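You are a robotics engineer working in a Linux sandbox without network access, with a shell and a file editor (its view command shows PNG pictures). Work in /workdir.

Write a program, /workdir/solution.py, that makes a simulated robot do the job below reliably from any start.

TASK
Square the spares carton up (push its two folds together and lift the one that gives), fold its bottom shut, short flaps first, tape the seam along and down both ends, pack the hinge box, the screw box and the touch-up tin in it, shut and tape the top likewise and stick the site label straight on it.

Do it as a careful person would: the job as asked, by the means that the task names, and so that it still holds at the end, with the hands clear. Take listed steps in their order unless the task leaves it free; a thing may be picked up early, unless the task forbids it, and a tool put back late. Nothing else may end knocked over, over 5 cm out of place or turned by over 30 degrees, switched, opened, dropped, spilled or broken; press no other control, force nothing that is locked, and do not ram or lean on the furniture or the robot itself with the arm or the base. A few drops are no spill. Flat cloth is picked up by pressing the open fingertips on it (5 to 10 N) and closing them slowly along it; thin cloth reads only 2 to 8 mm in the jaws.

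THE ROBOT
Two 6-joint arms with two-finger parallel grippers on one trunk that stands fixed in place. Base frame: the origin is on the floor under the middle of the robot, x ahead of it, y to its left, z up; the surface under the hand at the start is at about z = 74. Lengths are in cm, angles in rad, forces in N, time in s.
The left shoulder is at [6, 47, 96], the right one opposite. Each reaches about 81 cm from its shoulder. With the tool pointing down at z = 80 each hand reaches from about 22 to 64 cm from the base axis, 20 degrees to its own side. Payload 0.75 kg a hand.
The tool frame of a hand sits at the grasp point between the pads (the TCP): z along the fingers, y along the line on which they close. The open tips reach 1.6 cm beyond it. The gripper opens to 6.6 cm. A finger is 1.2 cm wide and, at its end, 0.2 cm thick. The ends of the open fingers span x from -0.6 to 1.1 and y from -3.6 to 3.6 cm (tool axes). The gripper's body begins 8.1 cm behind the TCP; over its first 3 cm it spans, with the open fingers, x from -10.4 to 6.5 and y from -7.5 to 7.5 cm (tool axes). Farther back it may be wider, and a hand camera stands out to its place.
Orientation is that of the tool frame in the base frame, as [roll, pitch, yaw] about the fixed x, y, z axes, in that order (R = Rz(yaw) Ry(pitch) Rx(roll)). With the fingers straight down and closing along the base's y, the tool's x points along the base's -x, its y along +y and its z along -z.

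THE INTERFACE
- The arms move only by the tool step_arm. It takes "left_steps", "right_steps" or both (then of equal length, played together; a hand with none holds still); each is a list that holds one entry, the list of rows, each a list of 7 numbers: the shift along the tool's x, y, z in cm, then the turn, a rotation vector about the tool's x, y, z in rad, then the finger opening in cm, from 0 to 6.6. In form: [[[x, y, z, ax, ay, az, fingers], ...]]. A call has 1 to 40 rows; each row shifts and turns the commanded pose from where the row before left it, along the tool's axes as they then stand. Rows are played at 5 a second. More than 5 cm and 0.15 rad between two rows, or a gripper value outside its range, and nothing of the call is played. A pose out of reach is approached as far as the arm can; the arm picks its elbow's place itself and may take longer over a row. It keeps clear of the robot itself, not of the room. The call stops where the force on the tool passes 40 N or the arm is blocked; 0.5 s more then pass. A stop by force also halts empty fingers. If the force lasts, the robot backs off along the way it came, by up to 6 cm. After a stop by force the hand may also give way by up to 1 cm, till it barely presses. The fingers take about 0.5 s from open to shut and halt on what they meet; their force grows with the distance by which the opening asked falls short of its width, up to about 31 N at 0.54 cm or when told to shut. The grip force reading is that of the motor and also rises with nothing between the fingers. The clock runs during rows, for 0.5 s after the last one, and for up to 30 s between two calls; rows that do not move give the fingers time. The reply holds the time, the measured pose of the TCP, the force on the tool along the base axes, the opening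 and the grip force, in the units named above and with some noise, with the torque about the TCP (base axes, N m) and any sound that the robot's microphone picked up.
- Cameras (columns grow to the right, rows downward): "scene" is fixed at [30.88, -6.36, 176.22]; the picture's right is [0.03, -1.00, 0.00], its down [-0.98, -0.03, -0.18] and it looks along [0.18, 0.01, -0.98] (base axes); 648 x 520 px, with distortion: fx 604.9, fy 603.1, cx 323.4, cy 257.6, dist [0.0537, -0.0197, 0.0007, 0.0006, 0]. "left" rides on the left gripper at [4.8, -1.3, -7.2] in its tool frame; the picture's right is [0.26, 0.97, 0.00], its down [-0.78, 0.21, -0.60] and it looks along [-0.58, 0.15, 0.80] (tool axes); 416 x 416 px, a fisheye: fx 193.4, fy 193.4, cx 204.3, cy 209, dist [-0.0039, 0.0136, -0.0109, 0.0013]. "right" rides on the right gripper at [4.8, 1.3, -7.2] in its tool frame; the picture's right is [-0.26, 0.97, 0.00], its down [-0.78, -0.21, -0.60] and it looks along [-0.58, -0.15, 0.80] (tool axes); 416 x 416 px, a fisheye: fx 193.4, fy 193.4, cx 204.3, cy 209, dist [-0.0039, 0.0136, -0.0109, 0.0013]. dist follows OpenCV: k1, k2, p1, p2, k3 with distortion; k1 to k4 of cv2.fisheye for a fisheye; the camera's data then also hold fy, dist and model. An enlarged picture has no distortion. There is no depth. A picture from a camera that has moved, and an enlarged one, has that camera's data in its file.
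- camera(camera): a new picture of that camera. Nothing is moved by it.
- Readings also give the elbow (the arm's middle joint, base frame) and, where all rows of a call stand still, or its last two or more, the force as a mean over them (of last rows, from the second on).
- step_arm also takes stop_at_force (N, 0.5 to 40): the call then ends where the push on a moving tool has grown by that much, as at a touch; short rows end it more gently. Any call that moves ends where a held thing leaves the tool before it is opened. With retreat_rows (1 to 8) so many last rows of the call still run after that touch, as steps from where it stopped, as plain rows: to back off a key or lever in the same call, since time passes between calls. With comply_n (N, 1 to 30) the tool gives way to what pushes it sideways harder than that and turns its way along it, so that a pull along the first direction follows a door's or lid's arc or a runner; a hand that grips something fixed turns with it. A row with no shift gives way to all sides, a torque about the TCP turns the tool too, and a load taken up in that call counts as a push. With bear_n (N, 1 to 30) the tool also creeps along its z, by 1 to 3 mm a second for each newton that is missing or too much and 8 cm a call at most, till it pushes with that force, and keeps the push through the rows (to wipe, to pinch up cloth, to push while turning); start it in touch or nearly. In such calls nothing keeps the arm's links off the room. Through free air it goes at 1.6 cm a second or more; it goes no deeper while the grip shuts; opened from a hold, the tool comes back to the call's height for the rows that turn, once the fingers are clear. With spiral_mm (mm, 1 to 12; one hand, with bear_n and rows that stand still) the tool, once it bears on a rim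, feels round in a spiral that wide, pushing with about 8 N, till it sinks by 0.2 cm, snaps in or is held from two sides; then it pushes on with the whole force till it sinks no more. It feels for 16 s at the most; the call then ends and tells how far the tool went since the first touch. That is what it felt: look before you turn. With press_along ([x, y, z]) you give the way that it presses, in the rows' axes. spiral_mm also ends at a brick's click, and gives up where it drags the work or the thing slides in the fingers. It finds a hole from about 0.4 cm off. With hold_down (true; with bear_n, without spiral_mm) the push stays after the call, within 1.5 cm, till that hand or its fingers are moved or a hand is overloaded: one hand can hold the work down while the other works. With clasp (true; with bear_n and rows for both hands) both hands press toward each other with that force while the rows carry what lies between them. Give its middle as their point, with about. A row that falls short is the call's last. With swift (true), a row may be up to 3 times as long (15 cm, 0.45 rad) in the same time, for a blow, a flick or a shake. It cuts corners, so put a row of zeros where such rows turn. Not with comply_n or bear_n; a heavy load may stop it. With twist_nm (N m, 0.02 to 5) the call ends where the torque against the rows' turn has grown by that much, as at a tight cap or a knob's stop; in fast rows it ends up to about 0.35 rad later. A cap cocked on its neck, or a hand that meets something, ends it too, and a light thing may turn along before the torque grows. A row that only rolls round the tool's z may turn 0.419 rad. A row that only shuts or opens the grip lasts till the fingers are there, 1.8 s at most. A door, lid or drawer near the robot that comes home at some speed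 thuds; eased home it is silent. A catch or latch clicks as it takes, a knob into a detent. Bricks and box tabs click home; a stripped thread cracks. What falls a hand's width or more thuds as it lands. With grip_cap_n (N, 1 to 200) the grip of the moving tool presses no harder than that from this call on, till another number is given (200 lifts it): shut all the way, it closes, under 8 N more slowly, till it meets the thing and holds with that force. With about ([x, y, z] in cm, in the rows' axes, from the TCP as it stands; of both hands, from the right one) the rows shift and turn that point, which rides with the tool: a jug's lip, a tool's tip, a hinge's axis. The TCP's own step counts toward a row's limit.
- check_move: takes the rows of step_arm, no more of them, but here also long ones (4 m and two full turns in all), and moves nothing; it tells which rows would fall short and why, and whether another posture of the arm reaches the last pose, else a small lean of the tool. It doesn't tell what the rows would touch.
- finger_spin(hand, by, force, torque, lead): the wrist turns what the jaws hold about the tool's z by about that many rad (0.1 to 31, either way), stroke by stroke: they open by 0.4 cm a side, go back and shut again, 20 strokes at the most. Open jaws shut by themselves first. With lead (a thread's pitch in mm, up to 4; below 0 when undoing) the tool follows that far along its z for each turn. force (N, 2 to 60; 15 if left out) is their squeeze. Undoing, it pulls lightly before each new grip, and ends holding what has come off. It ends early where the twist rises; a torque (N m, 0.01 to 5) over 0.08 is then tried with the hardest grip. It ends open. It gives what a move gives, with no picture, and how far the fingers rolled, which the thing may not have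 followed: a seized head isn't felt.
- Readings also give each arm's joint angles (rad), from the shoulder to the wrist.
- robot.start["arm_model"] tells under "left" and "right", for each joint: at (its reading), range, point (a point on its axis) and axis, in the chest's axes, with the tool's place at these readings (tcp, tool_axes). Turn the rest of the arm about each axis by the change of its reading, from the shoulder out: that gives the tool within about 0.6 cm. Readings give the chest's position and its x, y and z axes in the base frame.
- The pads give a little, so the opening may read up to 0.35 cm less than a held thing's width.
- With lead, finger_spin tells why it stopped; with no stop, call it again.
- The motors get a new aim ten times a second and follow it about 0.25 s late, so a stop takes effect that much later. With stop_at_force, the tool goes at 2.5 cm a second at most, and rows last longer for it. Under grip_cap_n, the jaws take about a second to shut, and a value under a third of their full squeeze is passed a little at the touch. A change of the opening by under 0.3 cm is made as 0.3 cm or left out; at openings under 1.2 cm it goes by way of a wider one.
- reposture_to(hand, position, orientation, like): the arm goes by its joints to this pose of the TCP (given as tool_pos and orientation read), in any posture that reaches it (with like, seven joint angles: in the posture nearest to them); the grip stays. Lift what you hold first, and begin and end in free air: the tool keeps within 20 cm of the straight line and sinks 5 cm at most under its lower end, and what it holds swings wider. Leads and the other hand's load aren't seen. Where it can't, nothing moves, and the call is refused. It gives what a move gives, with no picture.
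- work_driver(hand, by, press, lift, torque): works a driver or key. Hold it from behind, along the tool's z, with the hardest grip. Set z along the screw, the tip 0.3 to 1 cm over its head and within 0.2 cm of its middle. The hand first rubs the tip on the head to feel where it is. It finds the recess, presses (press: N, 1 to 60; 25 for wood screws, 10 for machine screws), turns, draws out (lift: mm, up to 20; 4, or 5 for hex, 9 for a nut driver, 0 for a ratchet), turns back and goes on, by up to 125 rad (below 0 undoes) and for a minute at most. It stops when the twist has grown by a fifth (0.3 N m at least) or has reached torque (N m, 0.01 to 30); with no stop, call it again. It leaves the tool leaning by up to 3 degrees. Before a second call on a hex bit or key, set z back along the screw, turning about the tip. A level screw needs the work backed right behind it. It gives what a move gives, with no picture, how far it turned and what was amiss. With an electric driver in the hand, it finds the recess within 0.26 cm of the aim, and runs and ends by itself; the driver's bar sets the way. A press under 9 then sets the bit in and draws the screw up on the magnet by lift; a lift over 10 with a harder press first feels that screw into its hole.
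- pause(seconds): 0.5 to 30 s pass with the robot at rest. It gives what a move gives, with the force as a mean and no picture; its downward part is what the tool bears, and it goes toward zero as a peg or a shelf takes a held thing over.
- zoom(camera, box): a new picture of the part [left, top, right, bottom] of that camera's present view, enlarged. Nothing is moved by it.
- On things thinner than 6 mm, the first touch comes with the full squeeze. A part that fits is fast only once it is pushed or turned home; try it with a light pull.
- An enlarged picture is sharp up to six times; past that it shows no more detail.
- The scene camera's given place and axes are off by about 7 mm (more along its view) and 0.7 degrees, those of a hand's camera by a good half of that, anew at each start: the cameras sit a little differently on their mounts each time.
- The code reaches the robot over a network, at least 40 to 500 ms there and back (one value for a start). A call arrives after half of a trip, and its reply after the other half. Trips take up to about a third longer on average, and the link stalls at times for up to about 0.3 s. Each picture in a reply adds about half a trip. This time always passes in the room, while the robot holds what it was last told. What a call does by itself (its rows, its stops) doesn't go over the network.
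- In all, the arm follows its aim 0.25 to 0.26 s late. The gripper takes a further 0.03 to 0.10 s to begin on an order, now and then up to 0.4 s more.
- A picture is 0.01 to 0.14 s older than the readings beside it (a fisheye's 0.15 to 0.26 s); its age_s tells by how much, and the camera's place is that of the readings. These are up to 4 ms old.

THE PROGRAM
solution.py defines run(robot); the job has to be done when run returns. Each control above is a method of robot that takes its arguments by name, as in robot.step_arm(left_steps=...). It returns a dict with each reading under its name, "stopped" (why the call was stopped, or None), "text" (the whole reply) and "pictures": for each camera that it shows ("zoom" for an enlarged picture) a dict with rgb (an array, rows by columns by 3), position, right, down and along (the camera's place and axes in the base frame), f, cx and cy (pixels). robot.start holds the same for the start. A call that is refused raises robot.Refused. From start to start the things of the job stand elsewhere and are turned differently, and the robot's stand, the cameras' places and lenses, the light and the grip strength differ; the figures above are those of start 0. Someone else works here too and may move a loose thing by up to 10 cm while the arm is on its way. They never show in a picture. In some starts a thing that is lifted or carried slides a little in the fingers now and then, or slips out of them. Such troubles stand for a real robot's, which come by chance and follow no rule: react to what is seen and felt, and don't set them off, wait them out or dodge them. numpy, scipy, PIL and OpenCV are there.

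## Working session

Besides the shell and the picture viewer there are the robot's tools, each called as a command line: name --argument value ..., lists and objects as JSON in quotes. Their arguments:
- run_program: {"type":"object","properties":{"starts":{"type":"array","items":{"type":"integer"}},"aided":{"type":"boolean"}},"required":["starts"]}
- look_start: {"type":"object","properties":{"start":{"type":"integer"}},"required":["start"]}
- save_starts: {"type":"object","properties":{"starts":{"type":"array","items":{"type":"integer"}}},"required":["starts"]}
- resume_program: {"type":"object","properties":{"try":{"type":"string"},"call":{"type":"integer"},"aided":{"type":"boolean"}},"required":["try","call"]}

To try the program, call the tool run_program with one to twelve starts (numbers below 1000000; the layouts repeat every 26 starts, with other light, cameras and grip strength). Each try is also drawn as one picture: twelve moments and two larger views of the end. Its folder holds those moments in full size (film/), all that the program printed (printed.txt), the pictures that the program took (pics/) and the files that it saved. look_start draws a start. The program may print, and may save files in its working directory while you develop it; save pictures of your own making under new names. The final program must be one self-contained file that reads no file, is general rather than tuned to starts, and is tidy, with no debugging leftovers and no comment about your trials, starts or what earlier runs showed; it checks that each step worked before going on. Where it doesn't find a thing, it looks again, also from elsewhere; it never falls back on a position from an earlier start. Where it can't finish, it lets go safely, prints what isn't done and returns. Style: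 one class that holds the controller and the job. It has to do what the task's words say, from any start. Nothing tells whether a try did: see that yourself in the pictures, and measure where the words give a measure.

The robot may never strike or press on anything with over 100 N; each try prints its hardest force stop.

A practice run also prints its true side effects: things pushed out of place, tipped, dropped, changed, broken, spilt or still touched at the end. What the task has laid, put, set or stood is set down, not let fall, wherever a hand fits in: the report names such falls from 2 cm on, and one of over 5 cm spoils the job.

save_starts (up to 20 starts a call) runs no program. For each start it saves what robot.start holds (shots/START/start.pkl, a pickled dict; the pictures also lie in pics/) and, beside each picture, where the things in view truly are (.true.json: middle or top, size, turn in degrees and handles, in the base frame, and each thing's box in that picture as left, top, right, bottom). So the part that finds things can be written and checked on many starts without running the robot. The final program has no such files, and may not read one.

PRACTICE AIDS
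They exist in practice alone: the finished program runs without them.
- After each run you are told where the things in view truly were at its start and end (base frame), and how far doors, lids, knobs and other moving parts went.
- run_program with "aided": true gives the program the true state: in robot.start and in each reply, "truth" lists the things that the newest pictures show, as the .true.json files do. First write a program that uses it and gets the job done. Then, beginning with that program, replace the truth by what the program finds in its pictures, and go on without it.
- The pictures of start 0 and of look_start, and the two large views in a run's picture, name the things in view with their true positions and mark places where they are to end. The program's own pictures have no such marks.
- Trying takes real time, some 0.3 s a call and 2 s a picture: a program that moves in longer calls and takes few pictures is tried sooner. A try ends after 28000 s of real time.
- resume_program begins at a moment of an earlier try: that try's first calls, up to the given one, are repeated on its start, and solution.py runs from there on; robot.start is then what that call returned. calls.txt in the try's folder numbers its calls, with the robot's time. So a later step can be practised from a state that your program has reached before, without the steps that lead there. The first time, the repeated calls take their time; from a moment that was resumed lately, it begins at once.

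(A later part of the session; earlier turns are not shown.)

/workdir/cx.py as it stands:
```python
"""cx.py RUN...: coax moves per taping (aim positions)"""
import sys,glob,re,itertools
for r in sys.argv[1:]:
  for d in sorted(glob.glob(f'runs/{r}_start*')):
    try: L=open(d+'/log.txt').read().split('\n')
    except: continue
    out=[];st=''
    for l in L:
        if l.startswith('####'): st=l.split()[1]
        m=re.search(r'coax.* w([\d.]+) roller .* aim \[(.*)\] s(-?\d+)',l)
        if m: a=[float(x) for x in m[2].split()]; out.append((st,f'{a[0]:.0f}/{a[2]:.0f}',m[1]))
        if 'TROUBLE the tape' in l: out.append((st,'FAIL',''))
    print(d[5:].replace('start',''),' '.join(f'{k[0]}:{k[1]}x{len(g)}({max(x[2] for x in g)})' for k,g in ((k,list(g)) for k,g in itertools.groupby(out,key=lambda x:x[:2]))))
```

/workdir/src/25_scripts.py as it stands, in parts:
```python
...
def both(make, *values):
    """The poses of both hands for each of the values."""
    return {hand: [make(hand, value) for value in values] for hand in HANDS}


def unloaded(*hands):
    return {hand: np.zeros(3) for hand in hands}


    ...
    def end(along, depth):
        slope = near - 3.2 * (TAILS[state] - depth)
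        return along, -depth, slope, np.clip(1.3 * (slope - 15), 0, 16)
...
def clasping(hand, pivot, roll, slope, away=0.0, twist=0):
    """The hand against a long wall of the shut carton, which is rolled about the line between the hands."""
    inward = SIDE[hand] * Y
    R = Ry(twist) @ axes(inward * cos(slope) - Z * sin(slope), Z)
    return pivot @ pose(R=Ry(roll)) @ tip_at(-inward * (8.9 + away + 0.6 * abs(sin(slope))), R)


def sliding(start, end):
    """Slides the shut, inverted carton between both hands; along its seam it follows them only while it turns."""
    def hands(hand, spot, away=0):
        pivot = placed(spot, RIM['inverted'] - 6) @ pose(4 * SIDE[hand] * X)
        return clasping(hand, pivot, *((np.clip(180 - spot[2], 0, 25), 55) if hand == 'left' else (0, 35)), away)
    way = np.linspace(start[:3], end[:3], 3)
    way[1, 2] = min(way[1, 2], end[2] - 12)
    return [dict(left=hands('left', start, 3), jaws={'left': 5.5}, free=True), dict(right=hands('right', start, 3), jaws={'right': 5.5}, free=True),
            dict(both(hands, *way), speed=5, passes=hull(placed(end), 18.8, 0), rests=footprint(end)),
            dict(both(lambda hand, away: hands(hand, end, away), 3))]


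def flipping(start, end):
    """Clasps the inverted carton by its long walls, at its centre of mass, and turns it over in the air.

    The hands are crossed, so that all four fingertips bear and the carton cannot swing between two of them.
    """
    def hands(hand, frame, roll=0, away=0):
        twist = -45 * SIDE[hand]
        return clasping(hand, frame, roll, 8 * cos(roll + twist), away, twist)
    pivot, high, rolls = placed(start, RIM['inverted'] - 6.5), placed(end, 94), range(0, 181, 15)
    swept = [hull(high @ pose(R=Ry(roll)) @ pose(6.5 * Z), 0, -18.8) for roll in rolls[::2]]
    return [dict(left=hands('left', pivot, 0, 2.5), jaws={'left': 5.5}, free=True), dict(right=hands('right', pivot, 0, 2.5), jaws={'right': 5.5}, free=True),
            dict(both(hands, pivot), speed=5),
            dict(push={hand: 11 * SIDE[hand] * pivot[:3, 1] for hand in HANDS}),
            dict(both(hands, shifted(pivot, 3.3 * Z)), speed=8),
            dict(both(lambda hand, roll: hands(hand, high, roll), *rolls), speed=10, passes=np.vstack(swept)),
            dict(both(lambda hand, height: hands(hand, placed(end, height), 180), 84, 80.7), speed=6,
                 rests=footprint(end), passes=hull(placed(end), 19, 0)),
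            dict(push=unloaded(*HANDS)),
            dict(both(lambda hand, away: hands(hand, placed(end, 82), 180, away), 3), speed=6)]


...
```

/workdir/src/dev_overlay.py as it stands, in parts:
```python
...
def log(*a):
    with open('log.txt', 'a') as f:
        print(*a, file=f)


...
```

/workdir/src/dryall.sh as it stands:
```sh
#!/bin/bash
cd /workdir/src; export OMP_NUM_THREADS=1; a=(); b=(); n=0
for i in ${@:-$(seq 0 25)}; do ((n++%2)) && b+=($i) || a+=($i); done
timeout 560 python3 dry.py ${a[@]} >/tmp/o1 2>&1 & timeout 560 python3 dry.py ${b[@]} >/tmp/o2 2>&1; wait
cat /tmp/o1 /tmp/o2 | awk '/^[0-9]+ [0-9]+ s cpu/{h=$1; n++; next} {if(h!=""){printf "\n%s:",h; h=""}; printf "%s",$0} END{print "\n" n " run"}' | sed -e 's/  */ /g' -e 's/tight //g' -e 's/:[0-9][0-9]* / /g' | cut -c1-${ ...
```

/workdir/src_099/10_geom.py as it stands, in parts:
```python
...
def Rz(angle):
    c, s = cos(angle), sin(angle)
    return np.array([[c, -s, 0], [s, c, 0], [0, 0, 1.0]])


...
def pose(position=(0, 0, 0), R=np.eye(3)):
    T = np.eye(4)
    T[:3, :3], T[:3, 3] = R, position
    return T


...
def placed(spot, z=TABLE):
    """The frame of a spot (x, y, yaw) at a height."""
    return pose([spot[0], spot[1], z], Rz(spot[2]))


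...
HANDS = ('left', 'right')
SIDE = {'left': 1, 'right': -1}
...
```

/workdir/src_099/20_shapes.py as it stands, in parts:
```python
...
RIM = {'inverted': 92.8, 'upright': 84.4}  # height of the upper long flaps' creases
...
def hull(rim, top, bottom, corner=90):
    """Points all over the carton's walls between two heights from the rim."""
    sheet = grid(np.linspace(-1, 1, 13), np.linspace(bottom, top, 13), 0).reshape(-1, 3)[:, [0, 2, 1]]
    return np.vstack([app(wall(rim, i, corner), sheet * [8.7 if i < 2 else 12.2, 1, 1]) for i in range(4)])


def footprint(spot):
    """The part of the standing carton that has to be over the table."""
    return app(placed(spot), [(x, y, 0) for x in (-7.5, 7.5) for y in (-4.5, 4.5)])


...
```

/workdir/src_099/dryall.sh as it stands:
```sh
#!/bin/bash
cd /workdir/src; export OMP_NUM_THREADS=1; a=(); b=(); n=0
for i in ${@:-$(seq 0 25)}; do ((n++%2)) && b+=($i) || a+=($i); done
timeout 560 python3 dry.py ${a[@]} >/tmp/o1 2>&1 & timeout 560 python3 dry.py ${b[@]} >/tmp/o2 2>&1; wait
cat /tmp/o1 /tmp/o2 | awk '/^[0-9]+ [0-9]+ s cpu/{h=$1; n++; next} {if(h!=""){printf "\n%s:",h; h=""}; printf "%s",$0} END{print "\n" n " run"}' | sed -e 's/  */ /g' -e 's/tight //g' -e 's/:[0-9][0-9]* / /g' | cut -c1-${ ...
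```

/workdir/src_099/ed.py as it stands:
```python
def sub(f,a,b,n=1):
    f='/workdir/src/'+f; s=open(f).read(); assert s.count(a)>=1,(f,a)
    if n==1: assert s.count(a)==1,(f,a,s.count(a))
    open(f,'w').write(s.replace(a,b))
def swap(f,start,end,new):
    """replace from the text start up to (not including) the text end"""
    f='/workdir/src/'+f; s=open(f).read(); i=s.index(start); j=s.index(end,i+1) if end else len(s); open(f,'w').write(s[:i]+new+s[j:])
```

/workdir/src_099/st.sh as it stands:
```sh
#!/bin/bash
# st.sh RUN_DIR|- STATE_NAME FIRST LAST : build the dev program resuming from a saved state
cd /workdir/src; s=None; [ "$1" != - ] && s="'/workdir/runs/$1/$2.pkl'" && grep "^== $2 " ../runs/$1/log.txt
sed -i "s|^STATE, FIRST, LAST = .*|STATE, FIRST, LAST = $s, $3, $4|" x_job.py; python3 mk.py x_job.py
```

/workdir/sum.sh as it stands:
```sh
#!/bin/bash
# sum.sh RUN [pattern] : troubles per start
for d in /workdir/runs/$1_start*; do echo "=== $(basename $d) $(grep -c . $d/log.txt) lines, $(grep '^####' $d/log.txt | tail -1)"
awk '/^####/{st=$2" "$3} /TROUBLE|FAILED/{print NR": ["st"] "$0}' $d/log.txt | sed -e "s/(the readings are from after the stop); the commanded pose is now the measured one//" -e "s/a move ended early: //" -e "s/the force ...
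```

```bash
cd /workdir/src; cat > /tmp/e.py <<'E'
from ed import *
swap('25_scripts.py', "def sliding(", "def flipping(", '''def sliding(start, end):
    """Slides the shut, inverted carton along, lightly clasped between both hands."""
    def hands(hand, spot, away=0, up=0):
        pivot = placed(spot, RIM['inverted'] - 6 + up) @ pose(X)
        return clasping(hand, pivot, *((np.clip(180 - spot[2], 0, 25), 42) if hand == 'left' else (0, 32)), away)
    way = np.linspace(start[:3], end[:3], 3)
    return [dict(left=hands('left', start, 3), jaws={'left': 5.5}, free=True), dict(right=hands('right', start, 3), jaws={'right': 5.5}, free=True),
            dict(both(hands, start), speed=5),
            dict(push={hand: 6 * SIDE[hand] * Rz(start[2])[:, 1] for hand in HANDS}),
            dict(both(lambda hand, spot: hands(hand, spot, up=0.6), *way), speed=5, passes=hull(placed(end), 18.8, 0), rests=footprint(end)),
            dict(both(hands, end), push=unloaded(*HANDS)),
            dict(both(lambda hand, away: hands(hand, end, away), 3))]


''')
E
PYTHONPATH=. python3 /tmp/e.py; ./st.sh - - 0 99; ./dryall.sh
```

```text
26 run
```

```bash
cd /workdir; head -4 /tmp/o1; tail -2 /tmp/dry/3/log.txt | cut -c1-150; for i in $(seq 0 25); do echo -n "$i:"; grep -h "tape:" /tmp/dry/$i/log.txt | grep -E "aim \[ *-?13\.6 +-?0\. +-(4\.[35]|3\.[68])" | sed 's/.* s//' | tr '\n' ' '; echo -n "| "; done
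```

```text
0 841 s cpu 15
2 827 s cpu 19
4 834 s cpu 15
6 858 s cpu 18
       T 
== 16 call 329 t 810
0:165 4 165 27 | 1:165 4 150 27 | 2:160 4 145 27 | 3:165 4 150 27 | 4:165 4 165 27 | 5:150 4 145 27 | 6:165 4 150 27 | 7:165 4 150 27 | 8:165 4 145 27 | 9:160 4 145 27 | 10:165 4 145 27 | 11:150 4 140 27 | 12:165 4 165 27 | 13:165 4 165 27 | 14:165 4 150 27 | 15:155 4 145 27 | 16:165 4 150 27 | 17:165 4 165 27 | 18:165 4 165 27 | 19:165 4 145 27 | 20:165 4 165 27 | 21:165 4 150 27 | 22:165 4 165 27 | 23:165 4 165 27 | 24:165 4 165 27 | 25:165 4 160 27 | 
```

run_program --starts '[27,33,36,71,40,39,44,50]' --aided true

```text
start 27: the program ran to its end; ended at 826 s after 374 calls; force stops 0; side effects: site carton back bottom is still touched; site tape gun is still touched; picture: runs/101_start27/film.png
truly, at the start (base frame, cm): spares carton middle [45.0, -1.5, 74.2], turned -90.0 degrees; hinge box middle [38.5, 15.8, 75.8], turned 174.0 degrees; spares carton inside top [40.5, -1.5, 82.8], turned -90.0 degrees; screw box middle [28.6, 33.2, 75.9], turned 3.0 degrees; touch-up tin middle [29.2, 24.1, 76.0], turned 175.0 degrees; site label middle [55.5, 23.0, 81.5], turned -90.0 degrees; spares carton front bottom flap middle [35.6, -1.5, 74.2], turned to 0.0 degrees (shut 90.0, open 0.0); spares carton left bottom flap middle [36.0, 2.0, 74.9], turned to 0.0 degrees (shut 90.0, open 0.0); spares carton back bottom flap middle [35.6, -18.5, 75.2], turned to 0.0 degrees (shut 90.0, open 0.0); spares carton left wall middle [45.0, 2.0, 74.9], turned to 2.0 degrees (shut 90.0, open 0.0); spares carton back wall middle [45.0, -18.5, 75.2], turned to 178.0 degrees (shut 90.0, open 0.0); label feeder middle [58.1, 23.0, 77.7], turned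 -90.0 degrees; spares carton left top flap middle [54.0, 2.0, 74.9], turned to 0.0 degrees (shut 90.0, open 0.0); spares carton front top flap middle [54.4, -1.5, 74.2], turned to 0.0 degrees (shut 90.0, open 0.0); spares carton back top flap middle [54.4, -18.5, 75.2], turned to 0.0 degrees (shut 90.0, open 0.0); red tape gun middle [45.9, -43.3, 76.9], turned 5.0 degrees
truly, at the end (base frame, cm): spares carton middle [32.4, -17.7, 87.6], turned -33.0 degrees; hinge box middle [39.7, 35.1, 75.8], turned 90.0 degrees; spares carton inside top [37.2, -10.4, 92.1], turned -33.0 degrees; screw box middle [28.6, 33.2, 75.9], turned 3.0 degrees; touch-up tin middle [29.2, 24.1, 76.0], turned 175.0 degrees; site label middle [55.5, 23.0, 81.5], turned -90.0 degrees; spares carton back bottom flap middle [39.8, -6.9, 92.7], turned to 90.3 degrees (shut 90.0, open 0.0); red tape gun middle [19.8, 1.1, 110.8], turned -39.0 degrees; spares carton back wall middle [42.2, -3.3, 87.6], turned to 91.1 degrees (shut 90.0, open 0.0); spares carton left bottom flap middle [30.7, -6.3, 92.3], turned to 90.0 degrees (shut 90.0, open 0.0); spares carton front bottom flap middle [34.8, -14.1, 92.7], turned to 89.9 degrees (shut 90.0, open 0.0); spares carton right bottom flap middle [43.9, -14.8, 92.3], turned to 90.0 degrees (shut 90.0, open 0.0); spares carton left wall middle [27.1, -3.8, 87.6], turned to 88.9 degrees (shut 90.0, open 0.0); spares carton back top flap middle [42.1, -3.4, 78.3], turned to 1.5 degrees (shut 90.0, open 0.0); spares carton right wall middle [47.5, -17.2, 87.6], turned to 88.9 degrees (shut 90.0, open 0.0); spares carton left top flap middle [27.1, -3.8, 78.7], turned to 0.0 degrees (shut 90.0, open 0.0)
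truly, parts that move: spares carton front bottom flap turns from 90 (shut) to 0 (open) degrees: 0 at the start, -3.2 to 90.3 on the way, 89.9 at the end; spares carton left bottom flap turns from 90 (shut) to 0 (open) degrees: 0 at the start, -15.6 to 138.9 on the way, 90 at the end; spares carton back bottom flap turns from 90 (shut) to 0 (open) degrees: 0 at the start, -0.9 to 90.3 on the way, 90.3 at the end; spares carton left wall turns from 90 (shut) to 0 (open) degrees: 2 at the start, 2 to 135 on the way, 88.9 at the end; spares carton back wall turns from 90 (shut) to 0 (open) degrees: 178 at the start, 45 to 178 on the way, 91.1 at the end; spares carton left top flap turns from 90 (shut) to 0 (open) degrees: 0 at the start, 0 to 0 on the way, 0 at the end; spares carton front top flap turns from 90 (shut) to 0 (open) degrees: 0 at the start, -3.7 to 1.2 on the way, -0.3 at the end; spares carton back top flap turns from 90 (shut) to 0 (open) degrees: 0 at the start, 0 to 5.3 on the way, 1.5 at the end

start 33: the program ran to its end; ended at 2066 s after 888 calls; force stops 1, the hardest at 40 N; side effects: none; picture: runs/101_start33/film.png
truly, at the start (base frame, cm): hinge box middle [43.2, 15.8, 75.8], turned 116.0 degrees; spares carton inside top [43.5, -13.3, 82.8], turned -99.0 degrees; screw box middle [29.9, 6.6, 75.9], turned -31.0 degrees; touch-up tin middle [31.5, 23.5, 76.0], turned -74.0 degrees; site label middle [55.5, 13.0, 81.5], turned -90.0 degrees; spares carton front bottom flap middle [38.7, -12.5, 74.2], turned to 0.0 degrees (shut 90.0, open 0.0); spares carton left bottom flap middle [39.6, -9.1, 74.9], turned to 0.0 degrees (shut 90.0, open 0.0); spares carton back bottom flap middle [36.0, -29.3, 75.2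], turned to 0.0 degrees (shut 90.0, open 0.0); spares carton left wall middle [48.5, -10.6, 74.9], turned to 2.0 degrees (shut 90.0, open 0.0); spares carton back wall middle [45.2, -30.8, 75.2], turned to 178.0 degrees (shut 90.0, open 0.0); spares carton front top flap middle [57.2, -15.5, 74.2], turned to 0.0 degrees (shut 90.0, open 0.0); spares carton left top flap middle [57.4, -12.0, 74.9], turned to 0.0 degrees (shut 90.0, open 0.0); spares carton back top flap middle [54.5, -32.3, 75.2], turned to 0.0 degrees (shut 90.0, open 0.0); label feeder middle [58.1, 13.0, 77.7], turned -90.0 degrees; red tape gun middle [45.9, -53.3, 76.9], turned 5.0 degrees
truly, at the end (base frame, cm): spares carton middle [36.4, -19.4, 79.2], turned 147.0 degrees; site label middle [42.9, -9.1, 84.5], turned -125.0 degrees; spares carton front top flap middle [38.7, -15.8, 84.3], turned to 90.0 degrees (shut 90.0, open 0.0); red tape gun middle [47.3, -47.1, 76.9], turned -58.0 degrees; spares carton left top flap middle [47.5, -16.3, 83.9], turned to 90.0 degrees (shut 90.0, open 0.0); spares carton right top flap middle [34.3, -7.6, 83.9], turned to 90.0 degrees (shut 90.0, open 0.0); spares carton left wall middle [51.2, -18.5, 79.2], turned to 88.4 degrees (shut 90.0, open 0.0); spares carton back top flap middle [43.1, -8.2, 84.3], turned to 90.3 degrees (shut 90.0, open 0.0)
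truly, parts that move: spares carton front bottom flap turns from 90 (shut) to 0 (open) degrees: 0 at the start, -2.5 to 90.3 on the way, 90 at the end; spares carton left bottom flap turns from 90 (shut) to 0 (open) degrees: 0 at the start, -16.1 to 139.3 on the way, 89.7 at the end; spares carton back bottom flap turns from 90 (shut) to 0 (open) degrees: 0 at the start, -0.6 to 90.3 on the way, 90 at the end; spares carton left wall turns from 90 (shut) to 0 (open) degrees: 2 at the start, 2 to 135 on the way, 88.4 at the end; spares carton back wall turns from 90 (shut) to 0 (open) degrees: 178 at the start, 45 to 178 on the way, 91.6 at the end; spares carton front top flap turns from 90 (shut) to 0 (open) degrees: 0 at the start, -2.6 to 90.3 on the way, 90 at the end; spares carton left top flap turns from 90 (shut) to 0 (open) degrees: 0 at the start, 0 to 129.8 on the way, 90 at the end; spares carton back top flap turns from 90 (shut) to 0 (open) degrees: 0 at the start, -1.3 to 90.3 on the way, 90.3 at the end
The carton is packed, taped and labelled.

start 36: the program ran to its end; ended at 1314 s after 561 calls; force stops 0; side effects: site carton back top is still touched; site carton front top is still touched; site tape gun is still touched; picture: runs/101_start36/film.png
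truly, at the start (base frame, cm): hinge box middle [45.1, 8.9, 75.8], turned 98.0 degrees; spares carton inside top [40.5, -11.5, 82.8], turned -90.0 degrees; screw box middle [38.4, 25.3, 75.9], turned -87.0 degrees; touch-up tin middle [28.6, 16.1, 76.0], turned -62.0 degrees; site label middle [55.5, 13.0, 81.5], turned -90.0 degrees; spares carton left bottom flap middle [36.0, -8.0, 74.9], turned to 0.0 degrees (shut 90.0, open 0.0); spares carton front bottom flap middle [35.6, -11.5, 74.2], turned to 0.0 degrees (shut 90.0, open 0.0); spares carton left wall middle [45.0, -8.0, 74.9], turned to 2.0 degrees (shut 90.0, open 0.0); spares carton back bottom flap middle [35.6, -28.5, 75.2], turned to 0.0 degrees (shut 90.0, open 0.0); spares carton back wall middle [45.0, -28.5, 75.2], turned to 178.0 degrees (shut 90.0, open 0.0); spares carton left top flap middle [54.0, -8.0, 74.9], turned to 0.0 degrees (shut 90.0, open 0.0); spares carton front top flap middle [54.4, -11.5, 74.2], turned to 0.0 degrees (shut 90.0, open 0.0); label feeder middle [58.1, 13.0, 77.7], turned -90.0 degrees; spares carton back top flap middle [54.4, -28.5, 75.2], turned to 0.0 degrees (shut 90.0, open 0.0)
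truly, at the end (base frame, cm): spares carton middle [36.4, -19.3, 79.2], turned 146.0 degrees; site label middle [55.5, 13.0, 81.5], turned -90.0 degrees; spares carton right top flap middle [34.5, -7.4, 83.9], turned to 90.0 degrees (shut 90.0, open 0.0); red tape gun middle [65.1, -27.3, 81.9], turned 144.0 degrees; spares carton back top flap middle [43.1, -8.1, 84.3], turned to 90.3 degrees (shut 90.0, open 0.0); spares carton front top flap middle [38.8, -15.7, 84.3], turned to 90.3 degrees (shut 90.0, open 0.0); spares carton right wall middle [30.8, -5.1, 79.2], turned to 87.8 degrees (shut 90.0, open 0.0); spares carton back wall middle [45.5, -4.5, 79.2], turned to 92.2 degrees (shut 90.0, open 0.0); spares carton left top flap middle [47.4, -16.3, 83.9], turned to 90.0 degrees (shut 90.0, open 0.0); carton leaflet middle [80.7, -19.8, 87.3], turned -88.0 degrees; spares carton left wall middle [51.1, -18.6, 79.2], turned to 87.8 degrees (shut 90.0, open 0.0); label feeder middle [58.1, 13.0, 77.7], turned -90.0 degrees
truly, parts that move: spares carton left bottom flap turns from 90 (shut) to 0 (open) degrees: 0 at the start, -14.6 to 138.6 on the way, 89.7 at the end; spares carton front bottom flap turns from 90 (shut) to 0 (open) degrees: 0 at the start, -2.9 to 90.3 on the way, 90 at the end; spares carton left wall turns from 90 (shut) to 0 (open) degrees: 2 at the start, 2 to 135 on the way, 87.8 at the end; spares carton back bottom flap turns from 90 (shut) to 0 (open) degrees: 0 at the start, -0.5 to 90.3 on the way, 90 at the end; spares carton back wall turns from 90 (shut) to 0 (open) degrees: 178 at the start, 45 to 178 on the way, 92.2 at the end; spares carton left top flap turns from 90 (shut) to 0 (open) degrees: 0 at the start, 0 to 129.8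 on the way, 90 at the end; spares carton front top flap turns from 90 (shut) to 0 (open) degrees: 0 at the start, -4.2 to 90.3 on the way, 90.3 at the end; spares carton back top flap turns from 90 (shut) to 0 (open) degrees: 0 at the start, -1.3 to 90.3 on the way, 90.3 at the end

start 71: the program ran to its end; ended at 1459 s after 571 calls; force stops 0; side effects: none; picture: runs/101_start71/film.png
truly, at the start (base frame, cm): spares carton middle [37.4, -18.5, 74.2], turned -106.0 degrees; hinge box middle [38.9, 14.6, 75.8], turned -115.0 degrees; spares carton inside top [33.1, -17.3, 82.8], turned -106.0 degrees; screw box middle [39.3, 0.8, 75.9], turned -79.0 degrees; touch-up tin middle [28.7, 2.1, 76.0], turned 103.0 degrees; site label middle [51.7, 8.0, 81.5], turned -82.0 degrees; spares carton left wall middle [38.3, -15.1, 74.9], turned to 2.0 degrees (shut 90.0, open 0.0); label feeder middle [54.3, 8.4, 77.7], turned -82.0 degrees; spares carton left bottom flap middle [29.6, -12.6, 74.9], turned to 0.0 degrees (shut 90.0, open 0.0); spares carton left top flap middle [47.0, -17.5, 74.9], turned to 0.0 degrees (shut 90.0, open 0.0); spares carton front bottom flap middle [28.3, -15.9, 74.2], turned to 0.0 degrees (shut 90.0, open 0.0); spares carton front top flap middle [46.4, -21.0, 74.2], turned to 0.0 degrees (shut 90.0, open 0.0); spares carton back wall middle [32.8, -34.8, 75.2], turned to 178.0 degrees (shut 90.0, open 0.0); spares carton back bottom flap middle [23.7, -32.3, 75.2], turned to 0.0 degrees (shut 90.0, open 0.0); spares carton back top flap middle [41.8, -37.4, 75.2], turned to 0.0 degrees (shut 90.0, open 0.0)
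truly, at the end (base frame, cm): spares carton middle [34.1, -26.2, 79.2], turned 144.0 degrees; site label middle [41.3, -15.6, 84.5], turned -125.0 degrees; spares carton front top flap middle [36.6, -22.7, 84.3], turned to 90.1 degrees (shut 90.0, open 0.0); spares carton left top flap middle [45.2, -23.7, 83.9], turned to 90.0 degrees (shut 90.0, open 0.0); spares carton right top flap middle [32.6, -14.3, 83.9], turned to 90.0 degrees (shut 90.0, open 0.0); spares carton back top flap middle [41.2, -15.3, 84.3], turned to 90.3 degrees (shut 90.0, open 0.0); spares carton left wall middle [48.8, -26.1, 79.2], turned to 87.9 degrees (shut 90.0, open 0.0); red tape gun middle [44.2, -56.7, 76.9], turned 0.0 degrees; spares carton right wall middle [29.0, -11.9, 79.2], turned to 87.9 degrees (shut 90.0, open 0.0)
truly, parts that move: spares carton left wall turns from 90 (shut) to 0 (open) degrees: 2 at the start, 2 to 135 on the way, 87.9 at the end; spares carton left bottom flap turns from 90 (shut) to 0 (open) degrees: 0 at the start, -19 to 137.6 on the way, 89.7 at the end; spares carton left top flap turns from 90 (shut) to 0 (open) degrees: 0 at the start, 0 to 130 on the way, 90 at the end; spares carton front bottom flap turns from 90 (shut) to 0 (open) degrees: 0 at the start, -2.7 to 90.3 on the way, 90 at the end; spares carton front top flap turns from 90 (shut) to 0 (open) degrees: 0 at the start, -1.9 to 90.3 on the way, 90.1 at the end; spares carton back wall turns from 90 (shut) to 0 (open) degrees: 178 at the start, 45 to 178 on the way, 92.1 at the end; spares carton back bottom flap turns from 90 (shut) to 0 (open) degrees: 0 at the start, -1.4 to 90.3 on the way, 90 at the end; spares carton back top flap turns from 90 (shut) to 0 (open) degrees: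 0 at the start, -1.1 to 90.3 on the way, 90.3 at the end
The carton is packed, taped and labelled.

start 40: the program ran to its end; ended at 215 s after 91 calls; force stops 0; side effects: none; picture: runs/101_start40/film.png
truly, at the start (base frame, cm): hinge box middle [43.5, 23.5, 75.8], turned -46.0 degrees; spares carton inside top [39.0, -6.8, 82.8], turned -91.0 degrees; screw box middle [45.1, 11.7, 75.9], turned -92.0 degrees; touch-up tin middle [30.0, 23.1, 76.0], turned 79.0 degrees; site label middle [55.5, 13.0, 81.5], turned -90.0 degrees; spares carton front bottom flap middle [34.1, -6.7, 74.2], turned to 0.0 degrees (shut 90.0, open 0.0); spares carton left bottom flap middle [34.6, -3.2, 74.9], turned to 0.0 degrees (shut 90.0, open 0.0); spares carton back bottom flap middle [33.7, -23.6, 75.2], turned to 0.0 degrees (shut 90.0, open 0.0); spares carton left wall middle [43.6, -3.4, 74.9], turned to 2.0 degrees (shut 90.0, open 0.0); spares carton back wall middle [43.1, -23.9, 75.2], turned to 178.0 degrees (shut 90.0, open 0.0); spares carton left top flap middle [52.6, -3.6, 74.9], turned to 0.0 degrees (shut 90.0, open 0.0); spares carton front top flap middle [52.9, -7.1, 74.2], turned to 0.0 degrees (shut 90.0, open 0.0); spares carton back top flap middle [52.5, -24.1, 75.2], turned to 0.0 degrees (shut 90.0, open 0.0); label feeder middle [58.1, 13.0, 77.7], turned -90.0 degrees
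truly, at the end (base frame, cm): spares carton middle [43.5, -6.9, 74.2], turned -91.0 degrees; hinge box middle [43.4, 30.3, 75.8], turned 0.0 degrees; spares carton inside top [39.0, -6.8, 82.8], turned -91.0 degrees; screw box middle [45.1, 11.7, 75.9], turned -92.0 degrees; touch-up tin middle [30.0, 23.1, 76.0], turned 79.0 degrees; site label middle [55.5, 13.0, 81.5], turned -90.0 degrees; label feeder middle [58.1, 13.0, 77.7], turned -90.0 degrees; spares carton left wall middle [43.6, -3.4, 74.9], turned to 2.0 degrees (shut 90.0, open 0.0); spares carton left top flap middle [52.6, -3.6, 74.9], turned to 0.0 degrees (shut 90.0, open 0.0); spares carton left bottom flap middle [34.6, -3.2, 74.9], turned to 0.0 degrees (shut 90.0, open 0.0); spares carton front top flap middle [52.9, -7.1, 74.2], turned to 0.0 degrees (shut 90.0, open 0.0); spares carton front bottom flap middle [34.1, -6.7, 74.2], turned to 0.0 degrees (shut 90.0, open 0.0); spares carton back wall middle [43.1, -23.9, 75.2], turned to 178.0 degrees (shut 90.0, open 0.0); spares carton back top flap middle [52.5, -24.1, 75.2], turned to 0.0 degrees (shut 90.0, open 0.0); spares carton back bottom flap middle [33.7, -23.6, 75.2], turned to 0.0 degrees (shut 90.0, open 0.0); red tape gun middle [45.9, -53.3, 76.9], turned 5.0 degrees
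truly, parts that move: spares carton front bottom flap turns from 90 (shut) to 0 (open) degrees: 0 at the start, 0 to 0 on the way, 0 at the end; spares carton left bottom flap turns from 90 (shut) to 0 (open) degrees: 0 at the start, 0 to 0 on the way, 0 at the end; spares carton back bottom flap turns from 90 (shut) to 0 (open) degrees: 0 at the start, 0 to 0 on the way, 0 at the end; spares carton left wall turns from 90 (shut) to 0 (open) degrees: 2 at the start, 2 to 2 on the way, 2 at the end; spares carton back wall turns from 90 (shut) to 0 (open) degrees: 178 at the start, 178 to 178 on the way, 178 at the end; spares carton left top flap turns from 90 (shut) to 0 (open) degrees: 0 at the start, 0 to 0 on the way, 0 at the end; spares carton front top flap turns from 90 (shut) to 0 (open) degrees: 0 at the start, 0 to 0 on the way, 0 at the end; spares carton back top flap turns from 90 (shut) to 0 (open) degrees: 0 at the start, 0 to 0 on the way, 0 at the end

start 39: the program ran to its end; ended at 751 s after 355 calls; force stops 0; side effects: site carton back bottom is still touched; site tape gun is still touched; picture: runs/101_start39/film.png
truly, at the start (base frame, cm): spares carton middle [46.0, -10.0, 74.2], turned -76.0 degrees; hinge box middle [55.9, 34.4, 75.8], turned -68.0 degrees; spares carton inside top [41.7, -11.1, 82.8], turned -76.0 degrees; screw box middle [46.9, 15.1, 75.9], turned -63.0 degrees; touch-up tin middle [45.4, 31.4, 76.0], turned -94.0 degrees; site label middle [60.9, 14.0, 81.5], turned -84.0 degrees; spares carton left bottom flap middle [36.5, -8.8, 74.9], turned to 0.0 degrees (shut 90.0, open 0.0); spares carton front bottom flap middle [37.0, -12.3, 74.2], turned to 0.0 degrees (shut 90.0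, open 0.0); spares carton left wall middle [45.2, -6.6, 74.9], turned to 2.0 degrees (shut 90.0, open 0.0); spares carton back bottom flap middle [41.2, -28.8, 75.2], turned to 0.0 degrees (shut 90.0, open 0.0); spares carton left top flap middle [53.9, -4.3, 74.9], turned to 0.0 degrees (shut 90.0, open 0.0); spares carton front top flap middle [55.1, -7.7, 74.2], turned to 0.0 degrees (shut 90.0, open 0.0); spares carton back wall middle [50.3, -26.4, 75.2], turned to 178.0 degrees (shut 90.0, open 0.0); label feeder middle [63.5, 14.2, 77.7], turned -84.0 degrees
truly, at the end (base frame, cm): spares carton middle [37.7, -16.2, 87.6], turned -37.0 degrees; hinge box middle [55.9, 34.4, 75.8], turned -68.0 degrees; spares carton inside top [43.0, -9.3, 92.1], turned -37.0 degrees; screw box middle [42.8, 41.3, 75.9], turned -90.0 degrees; touch-up tin middle [45.4, 31.4, 76.0], turned -94.0 degrees; site label middle [60.9, 14.0, 81.5], turned -84.0 degrees; spares carton back bottom flap middle [46.0, -6.1, 92.7], turned to 90.3 degrees (shut 90.0, open 0.0); red tape gun middle [26.7, 3.6, 111.1], turned -43.0 degrees; spares carton back wall middle [48.6, -2.7, 87.6], turned to 91.9 degrees (shut 90.0, open 0.0); spares carton left bottom flap middle [36.8, -4.8, 92.3], turned to 90.0 degrees (shut 90.0, open 0.0); spares carton front bottom flap middle [40.3, -12.8, 92.7], turned to 89.8 degrees (shut 90.0, open 0.0); spares carton left wall middle [33.5, -2.1, 87.6], turned to 88.1 degrees (shut 90.0, open 0.0); spares carton right bottom flap middle [49.5, -14.1, 92.3], turned to 90.0 degrees (shut 90.0, open 0.0); spares carton back top flap middle [48.7, -2.6, 78.3], turned to -1.0 degrees (shut 90.0, open 0.0); spares carton right wall middle [52.9, -16.8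, 87.6], turned to 88.1 degrees (shut 90.0, open 0.0); spares carton left top flap middle [33.5, -2.1, 78.6], turned to 0.1 degrees (shut 90.0, open 0.0)
truly, parts that move: spares carton left bottom flap turns from 90 (shut) to 0 (open) degrees: 0 at the start, -16.6 to 136.9 on the way, 90 at the end; spares carton front bottom flap turns from 90 (shut) to 0 (open) degrees: 0 at the start, -1.6 to 90.3 on the way, 89.8 at the end; spares carton left wall turns from 90 (shut) to 0 (open) degrees: 2 at the start, 2 to 135 on the way, 88.1 at the end; spares carton back bottom flap turns from 90 (shut) to 0 (open) degrees: 0 at the start, -1.4 to 90.3 on the way, 90.3 at the end; spares carton left top flap turns from 90 (shut) to 0 (open) degrees: 0 at the start, 0 to 0.1 on the way, 0.1 at the end; spares carton front top flap turns from 90 (shut) to 0 (open) degrees: 0 at the start, -4.2 to 6.1 on the way, 2.1 at the end; spares carton back wall turns from 90 (shut) to 0 (open) degrees: 178 at the start, 45 to 178 on the way, 91.9 at the end; spares carton back top flap turns from 90 (shut) to 0 (open) degrees: 0 at the start, -4 to 6 on the way, -1 at the end

start 44: the program ran to its end; ended at 1523 s after 593 calls; force stops 0; side effects: site carton back top is still touched; site tape gun is still touched; picture: runs/101_start44/film.png
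truly, at the start (base frame, cm): hinge box middle [45.1, 16.9, 75.8], turned -96.0 degrees; spares carton inside top [37.7, -14.9, 82.8], turned -54.0 degrees; screw box middle [34.3, 11.7, 75.9], turned -124.0 degrees; touch-up tin middle [33.2, 21.3, 76.0], turned -146.0 degrees; site label middle [58.2, 20.2, 81.5], turned -95.0 degrees; spares carton left bottom flap middle [31.9, -14.8, 74.9], turned to 0.0 degrees (shut 90.0, open 0.0); spares carton left wall middle [39.2, -9.5, 74.9], turned to 2.0 degrees (shut 90.0, open 0.0); spares carton front bottom flap middle [33.7, -17.8, 74.2], turned to 0.0 degrees (shut 90.0, open 0.0); spares carton left top flap middle [46.4, -4.1, 74.9], turned to 0.0 degrees (shut 90.0, open 0.0); spares carton front top flap middle [48.8, -6.7, 74.2], turned to 0.0 degrees (shut 90.0, open 0.0); spares carton back bottom flap middle [43.7, -31.5, 75.2], turned to 0.0 degrees (shut 90.0, open 0.0); spares carton back wall middle [51.3, -26.0, 75.2], turned to 178.0 degrees (shut 90.0, open 0.0); spares carton back top flap middle [58.9, -20.4, 75.2], turned to 0.0 degrees (shut 90.0, open 0.0)
truly, at the end (base frame, cm): spares carton middle [35.2, -18.6, 79.2], turned 145.0 degrees; site label middle [58.2, 20.2, 81.5], turned -95.0 degrees; spares carton back top flap middle [42.2, -7.5, 84.3], turned to 90.3 degrees (shut 90.0, open 0.0); red tape gun middle [55.4, -18.5, 96.4], turned -85.0 degrees; spares carton back wall middle [44.6, -4.0, 79.2], turned to 92.0 degrees (shut 90.0, open 0.0); spares carton right top flap middle [33.5, -6.7, 83.9], turned to 90.0 degrees (shut 90.0, open 0.0); spares carton front top flap middle [37.7, -15.0, 84.3], turned to 89.8 degrees (shut 90.0, open 0.0); spares carton right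 wall middle [29.9, -4.3, 79.2], turned to 88.0 degrees (shut 90.0, open 0.0); spares carton left top flap middle [46.3, -15.9, 83.9], turned to 90.0 degrees (shut 90.0, open 0.0); spares carton left wall middle [49.9, -18.2, 79.2], turned to 88.0 degrees (shut 90.0, open 0.0); label feeder middle [60.8, 20.0, 77.7], turned -95.0 degrees; carton leaflet middle [81.5, -8.7, 87.3], turned -83.0 degrees
truly, parts that move: spares carton left bottom flap turns from 90 (shut) to 0 (open) degrees: 0 at the start, -17 to 137.3 on the way, 89.7 at the end; spares carton left wall turns from 90 (shut) to 0 (open) degrees: 2 at the start, 2 to 135 on the way, 88 at the end; spares carton front bottom flap turns from 90 (shut) to 0 (open) degrees: 0 at the start, -2 to 90.3 on the way, 90 at the end; spares carton left top flap turns from 90 (shut) to 0 (open) degrees: 0 at the start, 0 to 130 on the way, 90 at the end; spares carton front top flap turns from 90 (shut) to 0 (open) degrees: 0 at the start, -5.2 to 90.3 on the way, 89.8 at the end; spares carton back bottom flap turns from 90 (shut) to 0 (open) degrees: 0 at the start, -0.3 to 90.3 on the way, 90 at the end; spares carton back wall turns from 90 (shut) to 0 (open) degrees: 178 at the start, 45 to 178 on the way, 92 at the end; spares carton back top flap turns from 90 (shut) to 0 (open) degrees: 0 at the start, -1.2 to 90.3 on the way, 90.3 at the end

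start 50: the program ran to its end; ended at 806 s after 386 calls; force stops 1, the hardest at 40 N; side effects: site carton back bottom is still touched; site tape gun is still touched; picture: runs/101_start50/film.png
truly, at the start (base frame, cm): spares carton middle [45.5, -7.0, 74.2], turned -79.0 degrees; hinge box middle [51.6, 26.9, 75.8], turned 124.0 degrees; spares carton inside top [41.2, -7.8, 82.8], turned -79.0 degrees; screw box middle [42.2, 13.2, 75.9], turned -167.0 degrees; touch-up tin middle [37.6, 27.2, 76.0], turned -78.0 degrees; site label middle [64.6, 18.8, 81.5], turned -90.0 degrees; spares carton left bottom flap middle [36.0, -5.3, 74.9], turned to 0.0 degrees (shut 90.0, open 0.0); spares carton front bottom flap middle [36.3, -8.8, 74.2], turned to 0.0 degrees (shut 90.0, open 0.0); spares carton left wall middle [44.8, -3.5, 74.9], turned to 2.0 degrees (shut 90.0, open 0.0); label feeder middle [67.2, 18.8, 77.7], turned -90.0 degrees; spares carton back bottom flap middle [39.7, -25.5, 75.2], turned to 0.0 degrees (shut 90.0, open 0.0); spares carton back wall middle [48.9, -23.6, 75.2], turned to 178.0 degrees (shut 90.0, open 0.0); spares carton left top flap middle [53.6, -1.7, 74.9], turned to 0.0 degrees (shut 90.0, open 0.0); spares carton front top flap middle [54.7, -5.1, 74.2], turned to 0.0 degrees (shut 90.0, open 0.0); spares carton back top flap middle [58.1, -21.7, 75.2], turned to 0.0 degrees (shut 90.0, open 0.0)
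truly, at the end (base frame, cm): spares carton middle [32.6, -17.6, 87.6], turned -32.0 degrees; hinge box middle [51.6, 26.9, 75.8], turned 124.0 degrees; spares carton inside top [37.2, -10.3, 92.1], turned -32.0 degrees; screw box middle [40.1, 37.3, 75.9], turned -89.0 degrees; touch-up tin middle [37.6, 27.2, 76.0], turned -78.0 degrees; site label middle [64.6, 18.8, 81.5], turned -90.0 degrees; spares carton back bottom flap middle [40.1, -6.9, 92.7], turned to 90.3 degrees (shut 90.0, open 0.0); red tape gun middle [20.0, 1.2, 110.8], turned -40.0 degrees; spares carton back wall middle [42.4, -3.2, 87.6], turned to 92.1 degrees (shut 90.0, open 0.0); spares carton left bottom flap middle [30.8, -6.3, 92.3], turned to 90.0 degrees (shut 90.0, open 0.0); spares carton front bottom flap middle [34.9, -13.9, 92.7], turned to 89.8 degrees (shut 90.0, open 0.0); spares carton left wall middle [27.2, -3.9, 87.6], turned to 87.9 degrees (shut 90.0, open 0.0); spares carton right bottom flap middle [44.2, -14.5, 92.3], turned to 90.0 degrees (shut 90.0, open 0.0); spares carton back top flap middle [42.3, -3.2, 78.3], turned to 0.4 degrees (shut 90.0, open 0.0); spares carton right wall middle [47.8, -16.9, 87.6], turned to 87.9 degrees (shut 90.0, open 0.0); label feeder middle [67.2, 18.8, 77.7], turned -90.0 degrees
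truly, parts that move: spares carton left bottom flap turns from 90 (shut) to 0 (open) degrees: 0 at the start, -17.1 to 137.6 on the way, 90 at the end; spares carton front bottom flap turns from 90 (shut) to 0 (open) degrees: 0 at the start, -4 to 90.3 on the way, 89.8 at the end; spares carton left wall turns from 90 (shut) to 0 (open) degrees: 2 at the start, 2 to 135 on the way, 87.9 at the end; spares carton back bottom flap turns from 90 (shut) to 0 (open) degrees: 0 at the start, -0.4 to 90.3 on the way, 90.3 at the end; spares carton back wall turns from 90 (shut) to 0 (open) degrees: 178 at the start, 45 to 178 on the way, 92.1 at the end; spares carton left top flap turns from 90 (shut) to 0 (open) degrees: 0 at the start, 0 to 0 on the way, -0 at the end; spares carton front top flap turns from 90 (shut) to 0 (open) degrees: 0 at the start, -1 to 1.9 on the way, 1 at the end; spares carton back top flap turns from 90 (shut) to 0 (open) degrees: 0 at the start, -0.3 to 8.2 on the way, 0.4 at the end
```

```bash
cd /workdir; N=12 W=170 ./sum.sh 101; python3 cx.py 101
```

```text
=== 101_start27 418 lines, #### 6 shut t=282 cpu=20 mem=219
177: [6 shut]  the work is out of reach [tape, 2012]
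255: [6 shut]  the tape did not snap [tape, 2012]
334: [6 shut]  the tape did not snap [tape, 2012]
416: [6 shut]  the tape did not snap [tape, 2012]
418: [6 shut] FAILED repeatedly
=== 101_start33 965 lines, #### 15 stick_label t=1977 cpu=89 mem=219
45: [2 make_room]  the left hand cannot reach [43. 16. 80.] [make_room, 1751, pick, 1781, rows, 1116, posture, 1102]
71: [2 make_room]  the left hand cannot reach [43. 15. 80.] [make_room, 1751, pick, 1781, rows, 1116, posture, 1102]
270: [6 shut]  the tape did not snap [tape, 2012]
281: [6 shut]  stopped in row 3 right hand: the held thing left the tool; the commanded pose is now the measured one [let_go, 2122, lay_gun_down, 2003, travel, 1278]
361: [6 shut]  the tape does not take [tape, 2012, coax, 1409]
422: [6 shut]  the tape does not take [tape, 2012, coax, 1409]
457: [6 shut]  stopped in row 4 right hand:  40 N  [shut, 2016, tape, 2012, travel, 1276, travel, 1278]
658: [11 pack_tin]   find tin FAILED share [0. 0.] [31.5 23.4  0. ] true [ 31.5  23.5 -74. ]
811: [13 shut]  the tape does not take [tape, 2012, coax, 1409]
910: [14 put_gun_back]  the gun has slipped [put_gun_back, 2020, check_grip, 2368, check_grip, 1996]
=== 101_start36 561 lines, #### 13 shut t=836 cpu=38 mem=218
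53: [2 make_room]   find hinge box FAILED share [0.16 0.16] [53.7 28.7 -0.1] true [53.9 28.4 -1. ]
335: [11 pack_tin]   find tin FAILED share [0.38 0.38] [28.5 16.3  0. ] true [ 28.6  16.1 -62. ]
422: [13 shut]  the work is out of reach [tape, 2012]
467: [13 shut]  the tape does not take [tape, 2012, coax, 1409]
514: [13 shut]  the tape does not take [tape, 2012, coax, 1409]
559: [13 shut]  the tape does not take [tape, 2012, coax, 1409]
561: [13 shut] FAILED repeatedly
=== 101_start39 398 lines, #### 6 shut t=281 cpu=24 mem=219
52: [2 make_room]  stopped in row 4 left hand: the held thing left the tool; the commanded pose is now the measured one [make_room, 1751, park, 1812, put, 1795]
234: [6 shut]  the tape did not snap [tape, 2012]
316: [6 shut]  the tape did not snap [tape, 2012]
396: [6 shut]  the tape did not snap [tape, 2012]
398: [6 shut] FAILED repeatedly
=== 101_start40 86 lines, #### 2 make_room t=124 cpu=14 mem=219
58: [2 make_room]  the left hand cannot reach [45. 12. 81.] [make_room, 1751, pick, 1781, rows, 1116, posture, 1102]
71: [2 make_room]  the left hand cannot reach [45. 12. 81.] [make_room, 1751, pick, 1781, rows, 1116, posture, 1102]
84: [2 make_room]  the left hand cannot reach [45. 12. 81.] [make_room, 1751, pick, 1781, rows, 1116, posture, 1102]
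86: [2 make_room] FAILED repeatedly
=== 101_start44 608 lines, #### 13 shut t=940 cpu=36 mem=219
43: [2 make_room]   find hinge box FAILED share [0.27 0.  ] [ 46.   16.5 263.1] true [ 48.9  25.3 -98. ]
470: [13 shut]  the tape does not take [tape, 2012, coax, 1409]
549: [13 shut]  the tape does not take [tape, 2012, coax, 1409]
606: [13 shut]  the tape does not take [tape, 2012, coax, 1409]
608: [13 shut] FAILED repeatedly
=== 101_start50 427 lines, #### 6 shut t=262 cpu=20 mem=219
183: [6 shut]  stopped in row 2 right hand:  40 N  [tape, 2012, travel, 1278]
265: [6 shut]  the tape did not snap [tape, 2012]
345: [6 shut]  the tape did not snap [tape, 2012]
425: [6 shut]  the tape did not snap [tape, 2012]
427: [6 shut] FAILED repeatedly
=== 101_start71 579 lines, #### 15 stick_label t=1344 cpu=58 mem=219
380: [11 pack_tin]   find tin FAILED share [0.31 0.  ] [38.6 33.4 -0.4] true [ 38.2  33.4 105. ]
101_27 6:8/1x1(2.18) 6:12/1x1(2.18) 6:FAILx1() 6:8/1x1(2.24) 6:FAILx1() 6:8/1x1(2.18) 6:10/1x1(2.18) 6:12/1x2(2.18) 6:FAILx1()
101_33 6:12/1x1(2.2) 6:FAILx1() 6:-14/1x1(2.39) 6:-14/3x1(2.28) 6:-8/1x2(2.28) 6:-9/1x4(2.36) 6:4/1x1(2.2) 6:6/1x1(2.2) 6:8/1x1(2.28) 6:11/1x6(2.36) 6:10/1x1(2.36) 6:FAILx1() 6:-14/1x2(2.36) 6:-14/3x1(2.32) 6:-6/1x1(2.32) 6:-2/1x7(2.2) 6:FAILx1() 13:-14/1x3(2.36) 13:-14/3x1(2.32) 13:-8/1x1(2.32) 13:-9/1x3(2.32) 13:4/1x1(2.2) 13:6/1x2(2.24) 13:9/1x2(2.28) 13:11/1x1(2.24) 13:10/1x2(2.2) 13:12/1x7(2.24) 13:FAILx1() 13:-14/-2x1(2.36) 13:-14/1x2(2.36) 13:-8/1x4(2.24) 13:-0/1x1(2.2) 13:2/1x4(2.2) 13:12/1x1(2.2) 13:14/1x1(2.39) 13:14/0x1(2.43) 13:14/1x2(2.43)
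101_36 13:-14/-2x3(2.23) 13:-14/-1x1(2.21) 13:-14/-2x1(2.23) 13:-14/-1x2(2.25) 13:FAILx1() 13:-14/-2x3(2.23) 13:-14/-1x1(2.21) 13:-14/-2x1(2.23) 13:-14/-1x2(2.25) 13:FAILx1() 13:-14/-2x7(2.21) 13:FAILx1()
101_39 6:-14/-4x1(2.19) 6:FAILx1() 6:-8/1x1(2.19) 6:8/1x1(2.19) 6:12/1x2(2.19) 6:FAILx1() 6:-8/1x1(2.19) 6:12/1x1(2.19) 6:FAILx1()
101_40 
101_44 6:8/1x1(2.19) 6:12/1x1(2.21) 13:-14/3x2(2.31) 13:-4/1x7(2.5) 13:FAILx1() 13:-14/1x1(2.4) 13:-14/3x2(2.29) 13:-2/1x1(2.42) 13:2/1x3(2.31) 13:4/1x1(2.31) 13:6/1x7(2.26) 13:FAILx1() 13:-14/-2x4(2.22) 13:-14/0x1(2.21) 13:-11/1x7(2.26) 13:FAILx1()
101_50 6:-0/1x1(2.18) 6:2/1x4(2.18) 6:14/-3x1(2.18) 6:FAILx1() 6:-8/1x1(2.18) 6:12/1x1(2.18) 6:FAILx1() 6:12/1x1(2.18) 6:FAILx1()
101_71 6:-14/0x1(2.35) 6:-14/2x1(2.35) 6:-11/1x2(2.24) 6:10/1x6(2.27) 13:-14/2x1(2.4) 13:14/2x1(2.54)
```

```bash
cd /workdir; cat > tl.sh <<'E'
#!/bin/bash
# tl.sh RUN_START FROM,TO: compact tape log
sed -n $2p /workdir/runs/${1/_/_start}/log.txt | python3 -c "
import sys,re
snd=''
for l in sys.stdin:
    if 'NOTE' in l: snd+=' '+re.sub(r'.*NOTE \d+ ','',l.strip()).replace('heard: ','')[:50]; continue
    m=re.search(r'\[(\d+)\] (\w+):.*R p.* F\[(.*?)\] w([\d.]+) roller \[(.*?)\] aim \[(.*?)\] s(-?\d+)',l)
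    f=lambda s:','.join(x.rstrip('.') for x in s.split())
    if m: print(m[1],m[2][0],f(m[5]),'aim',f(m[6]),'s'+m[7],'w'+m[4],snd); snd=''
    elif re.search('slip|gun in|TROUBLE|TRUE|seam|find',l): print(re.sub(' +',' ',l.strip())[:140])
"
E
chmod +x tl.sh; ./tl.sh 101_39 180,236; echo; grep -h -i snap runs/101_start71/log.txt runs/099_start39/log.txt
```

```text
195 t -37.5,12.2,-8.4 aim -37.8,12.5,-9 s-0 w2.19 
slip [0.75 0.75 0.75 0.75 0.22 0.16] roller [ 0.01 0. -0.16] swing 0.6
gun in hand (age 0): centre [ 1.4 0.1 -0.7] handle [ 1.3 0.1 -0.6] pivot 0.9
198 t -2.2,10.9,38.6 aim -2.8,10.7,38.9 s-153 w2.19 
200 t -15.5,0.3,-6.2 aim -16,-0,-5 s153 w2.19 
slip [0.6 0.63 0.62 0.62 0.62 0.59] roller [ 0.04 0. -0.94] swing 3.8
gun in hand (age 0): centre [ 0.1 -0.1 -1.7] handle [ 0.2 -0.3 -1.8] pivot -0.6
203 t -14.6,-0.1,-4.7 aim -14.4,0,-4.7 s162 w2.19 
204 t -13.5,0,-5.1 aim -13.6,-0,-4.5 s165 w2.19 
205 c -13.5,-0.1,-4.6 aim -13.6,-0,-4.5 s164 w2.19  rip
206 t -13.5,-0,-2.5 aim -13.6,0,-2 s163 w2.19  rip
207 t -13.5,-0.2,-0.8 aim -13.6,-0,-0.3 s164 w2.19  rip
208 t -11.1,0,2.2 aim -11.2,0,2.4 s90 w2.19 
209 t -11.3,0.2,1.2 aim -11,0,1.3 s90 w2.19  rip
210 t -9.4,0.3,1.2 aim -8.8,-0,1.3 s87 w2.19  rip
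211 t -7.2,0.3,1.2 aim -6.5,-0,1.3 s85 w2.19  rip
212 t -4.9,0.4,1.2 aim -4.2,0,1.3 s83 w2.19  rip
213 t -2.9,0.3,1.2 aim -2.2,-0,1.3 s81 w2.19  rip
218 t -1.2,0.2,1.2 aim -0.2,-0,1.3 s78 w2.19  rip
219 t 1,0.3,1.2 aim 1.8,0,1.3 s76 w2.19  rip
220 t 3,0.1,1.2 aim 3.8,-0,1.3 s74 w2.19  rip
221 t 5.1,0.2,1.2 aim 5.8,0,1.3 s72 w2.19  rip
222 t 6.8,-0.1,1.2 aim 7.8,-0,1.3 s70 w2.19  rip
223 t 8.9,0.1,1.2 aim 9.8,0,1.3 s68 w2.19  rip
224 t 10.5,0,1.2 aim 11.4,0,1.3 s66 w2.19  rip
225 t 14.3,-0.1,-1.4 aim 14.6,0,-1.1 s-8 w2.19 
226 t 13.4,-0.2,-1.2 aim 13.6,-0,-1.1 s-8 w2.19  rip
227 t 13.4,-0.3,-2.3 aim 13.6,-0,-2.7 s-4 w2.19  rip
228 t 13.3,-0.3,-3.8 aim 13.6,0,-4.3 s1 w2.19 
229 t 18.8,0.2,3.3 aim 19,-0,4 s61 w2.19  rip
TROUBLE the tape did not snap [('tape', 2012)]

  NOTE 282 heard: snap
  NOTE 505 heard: snap
```

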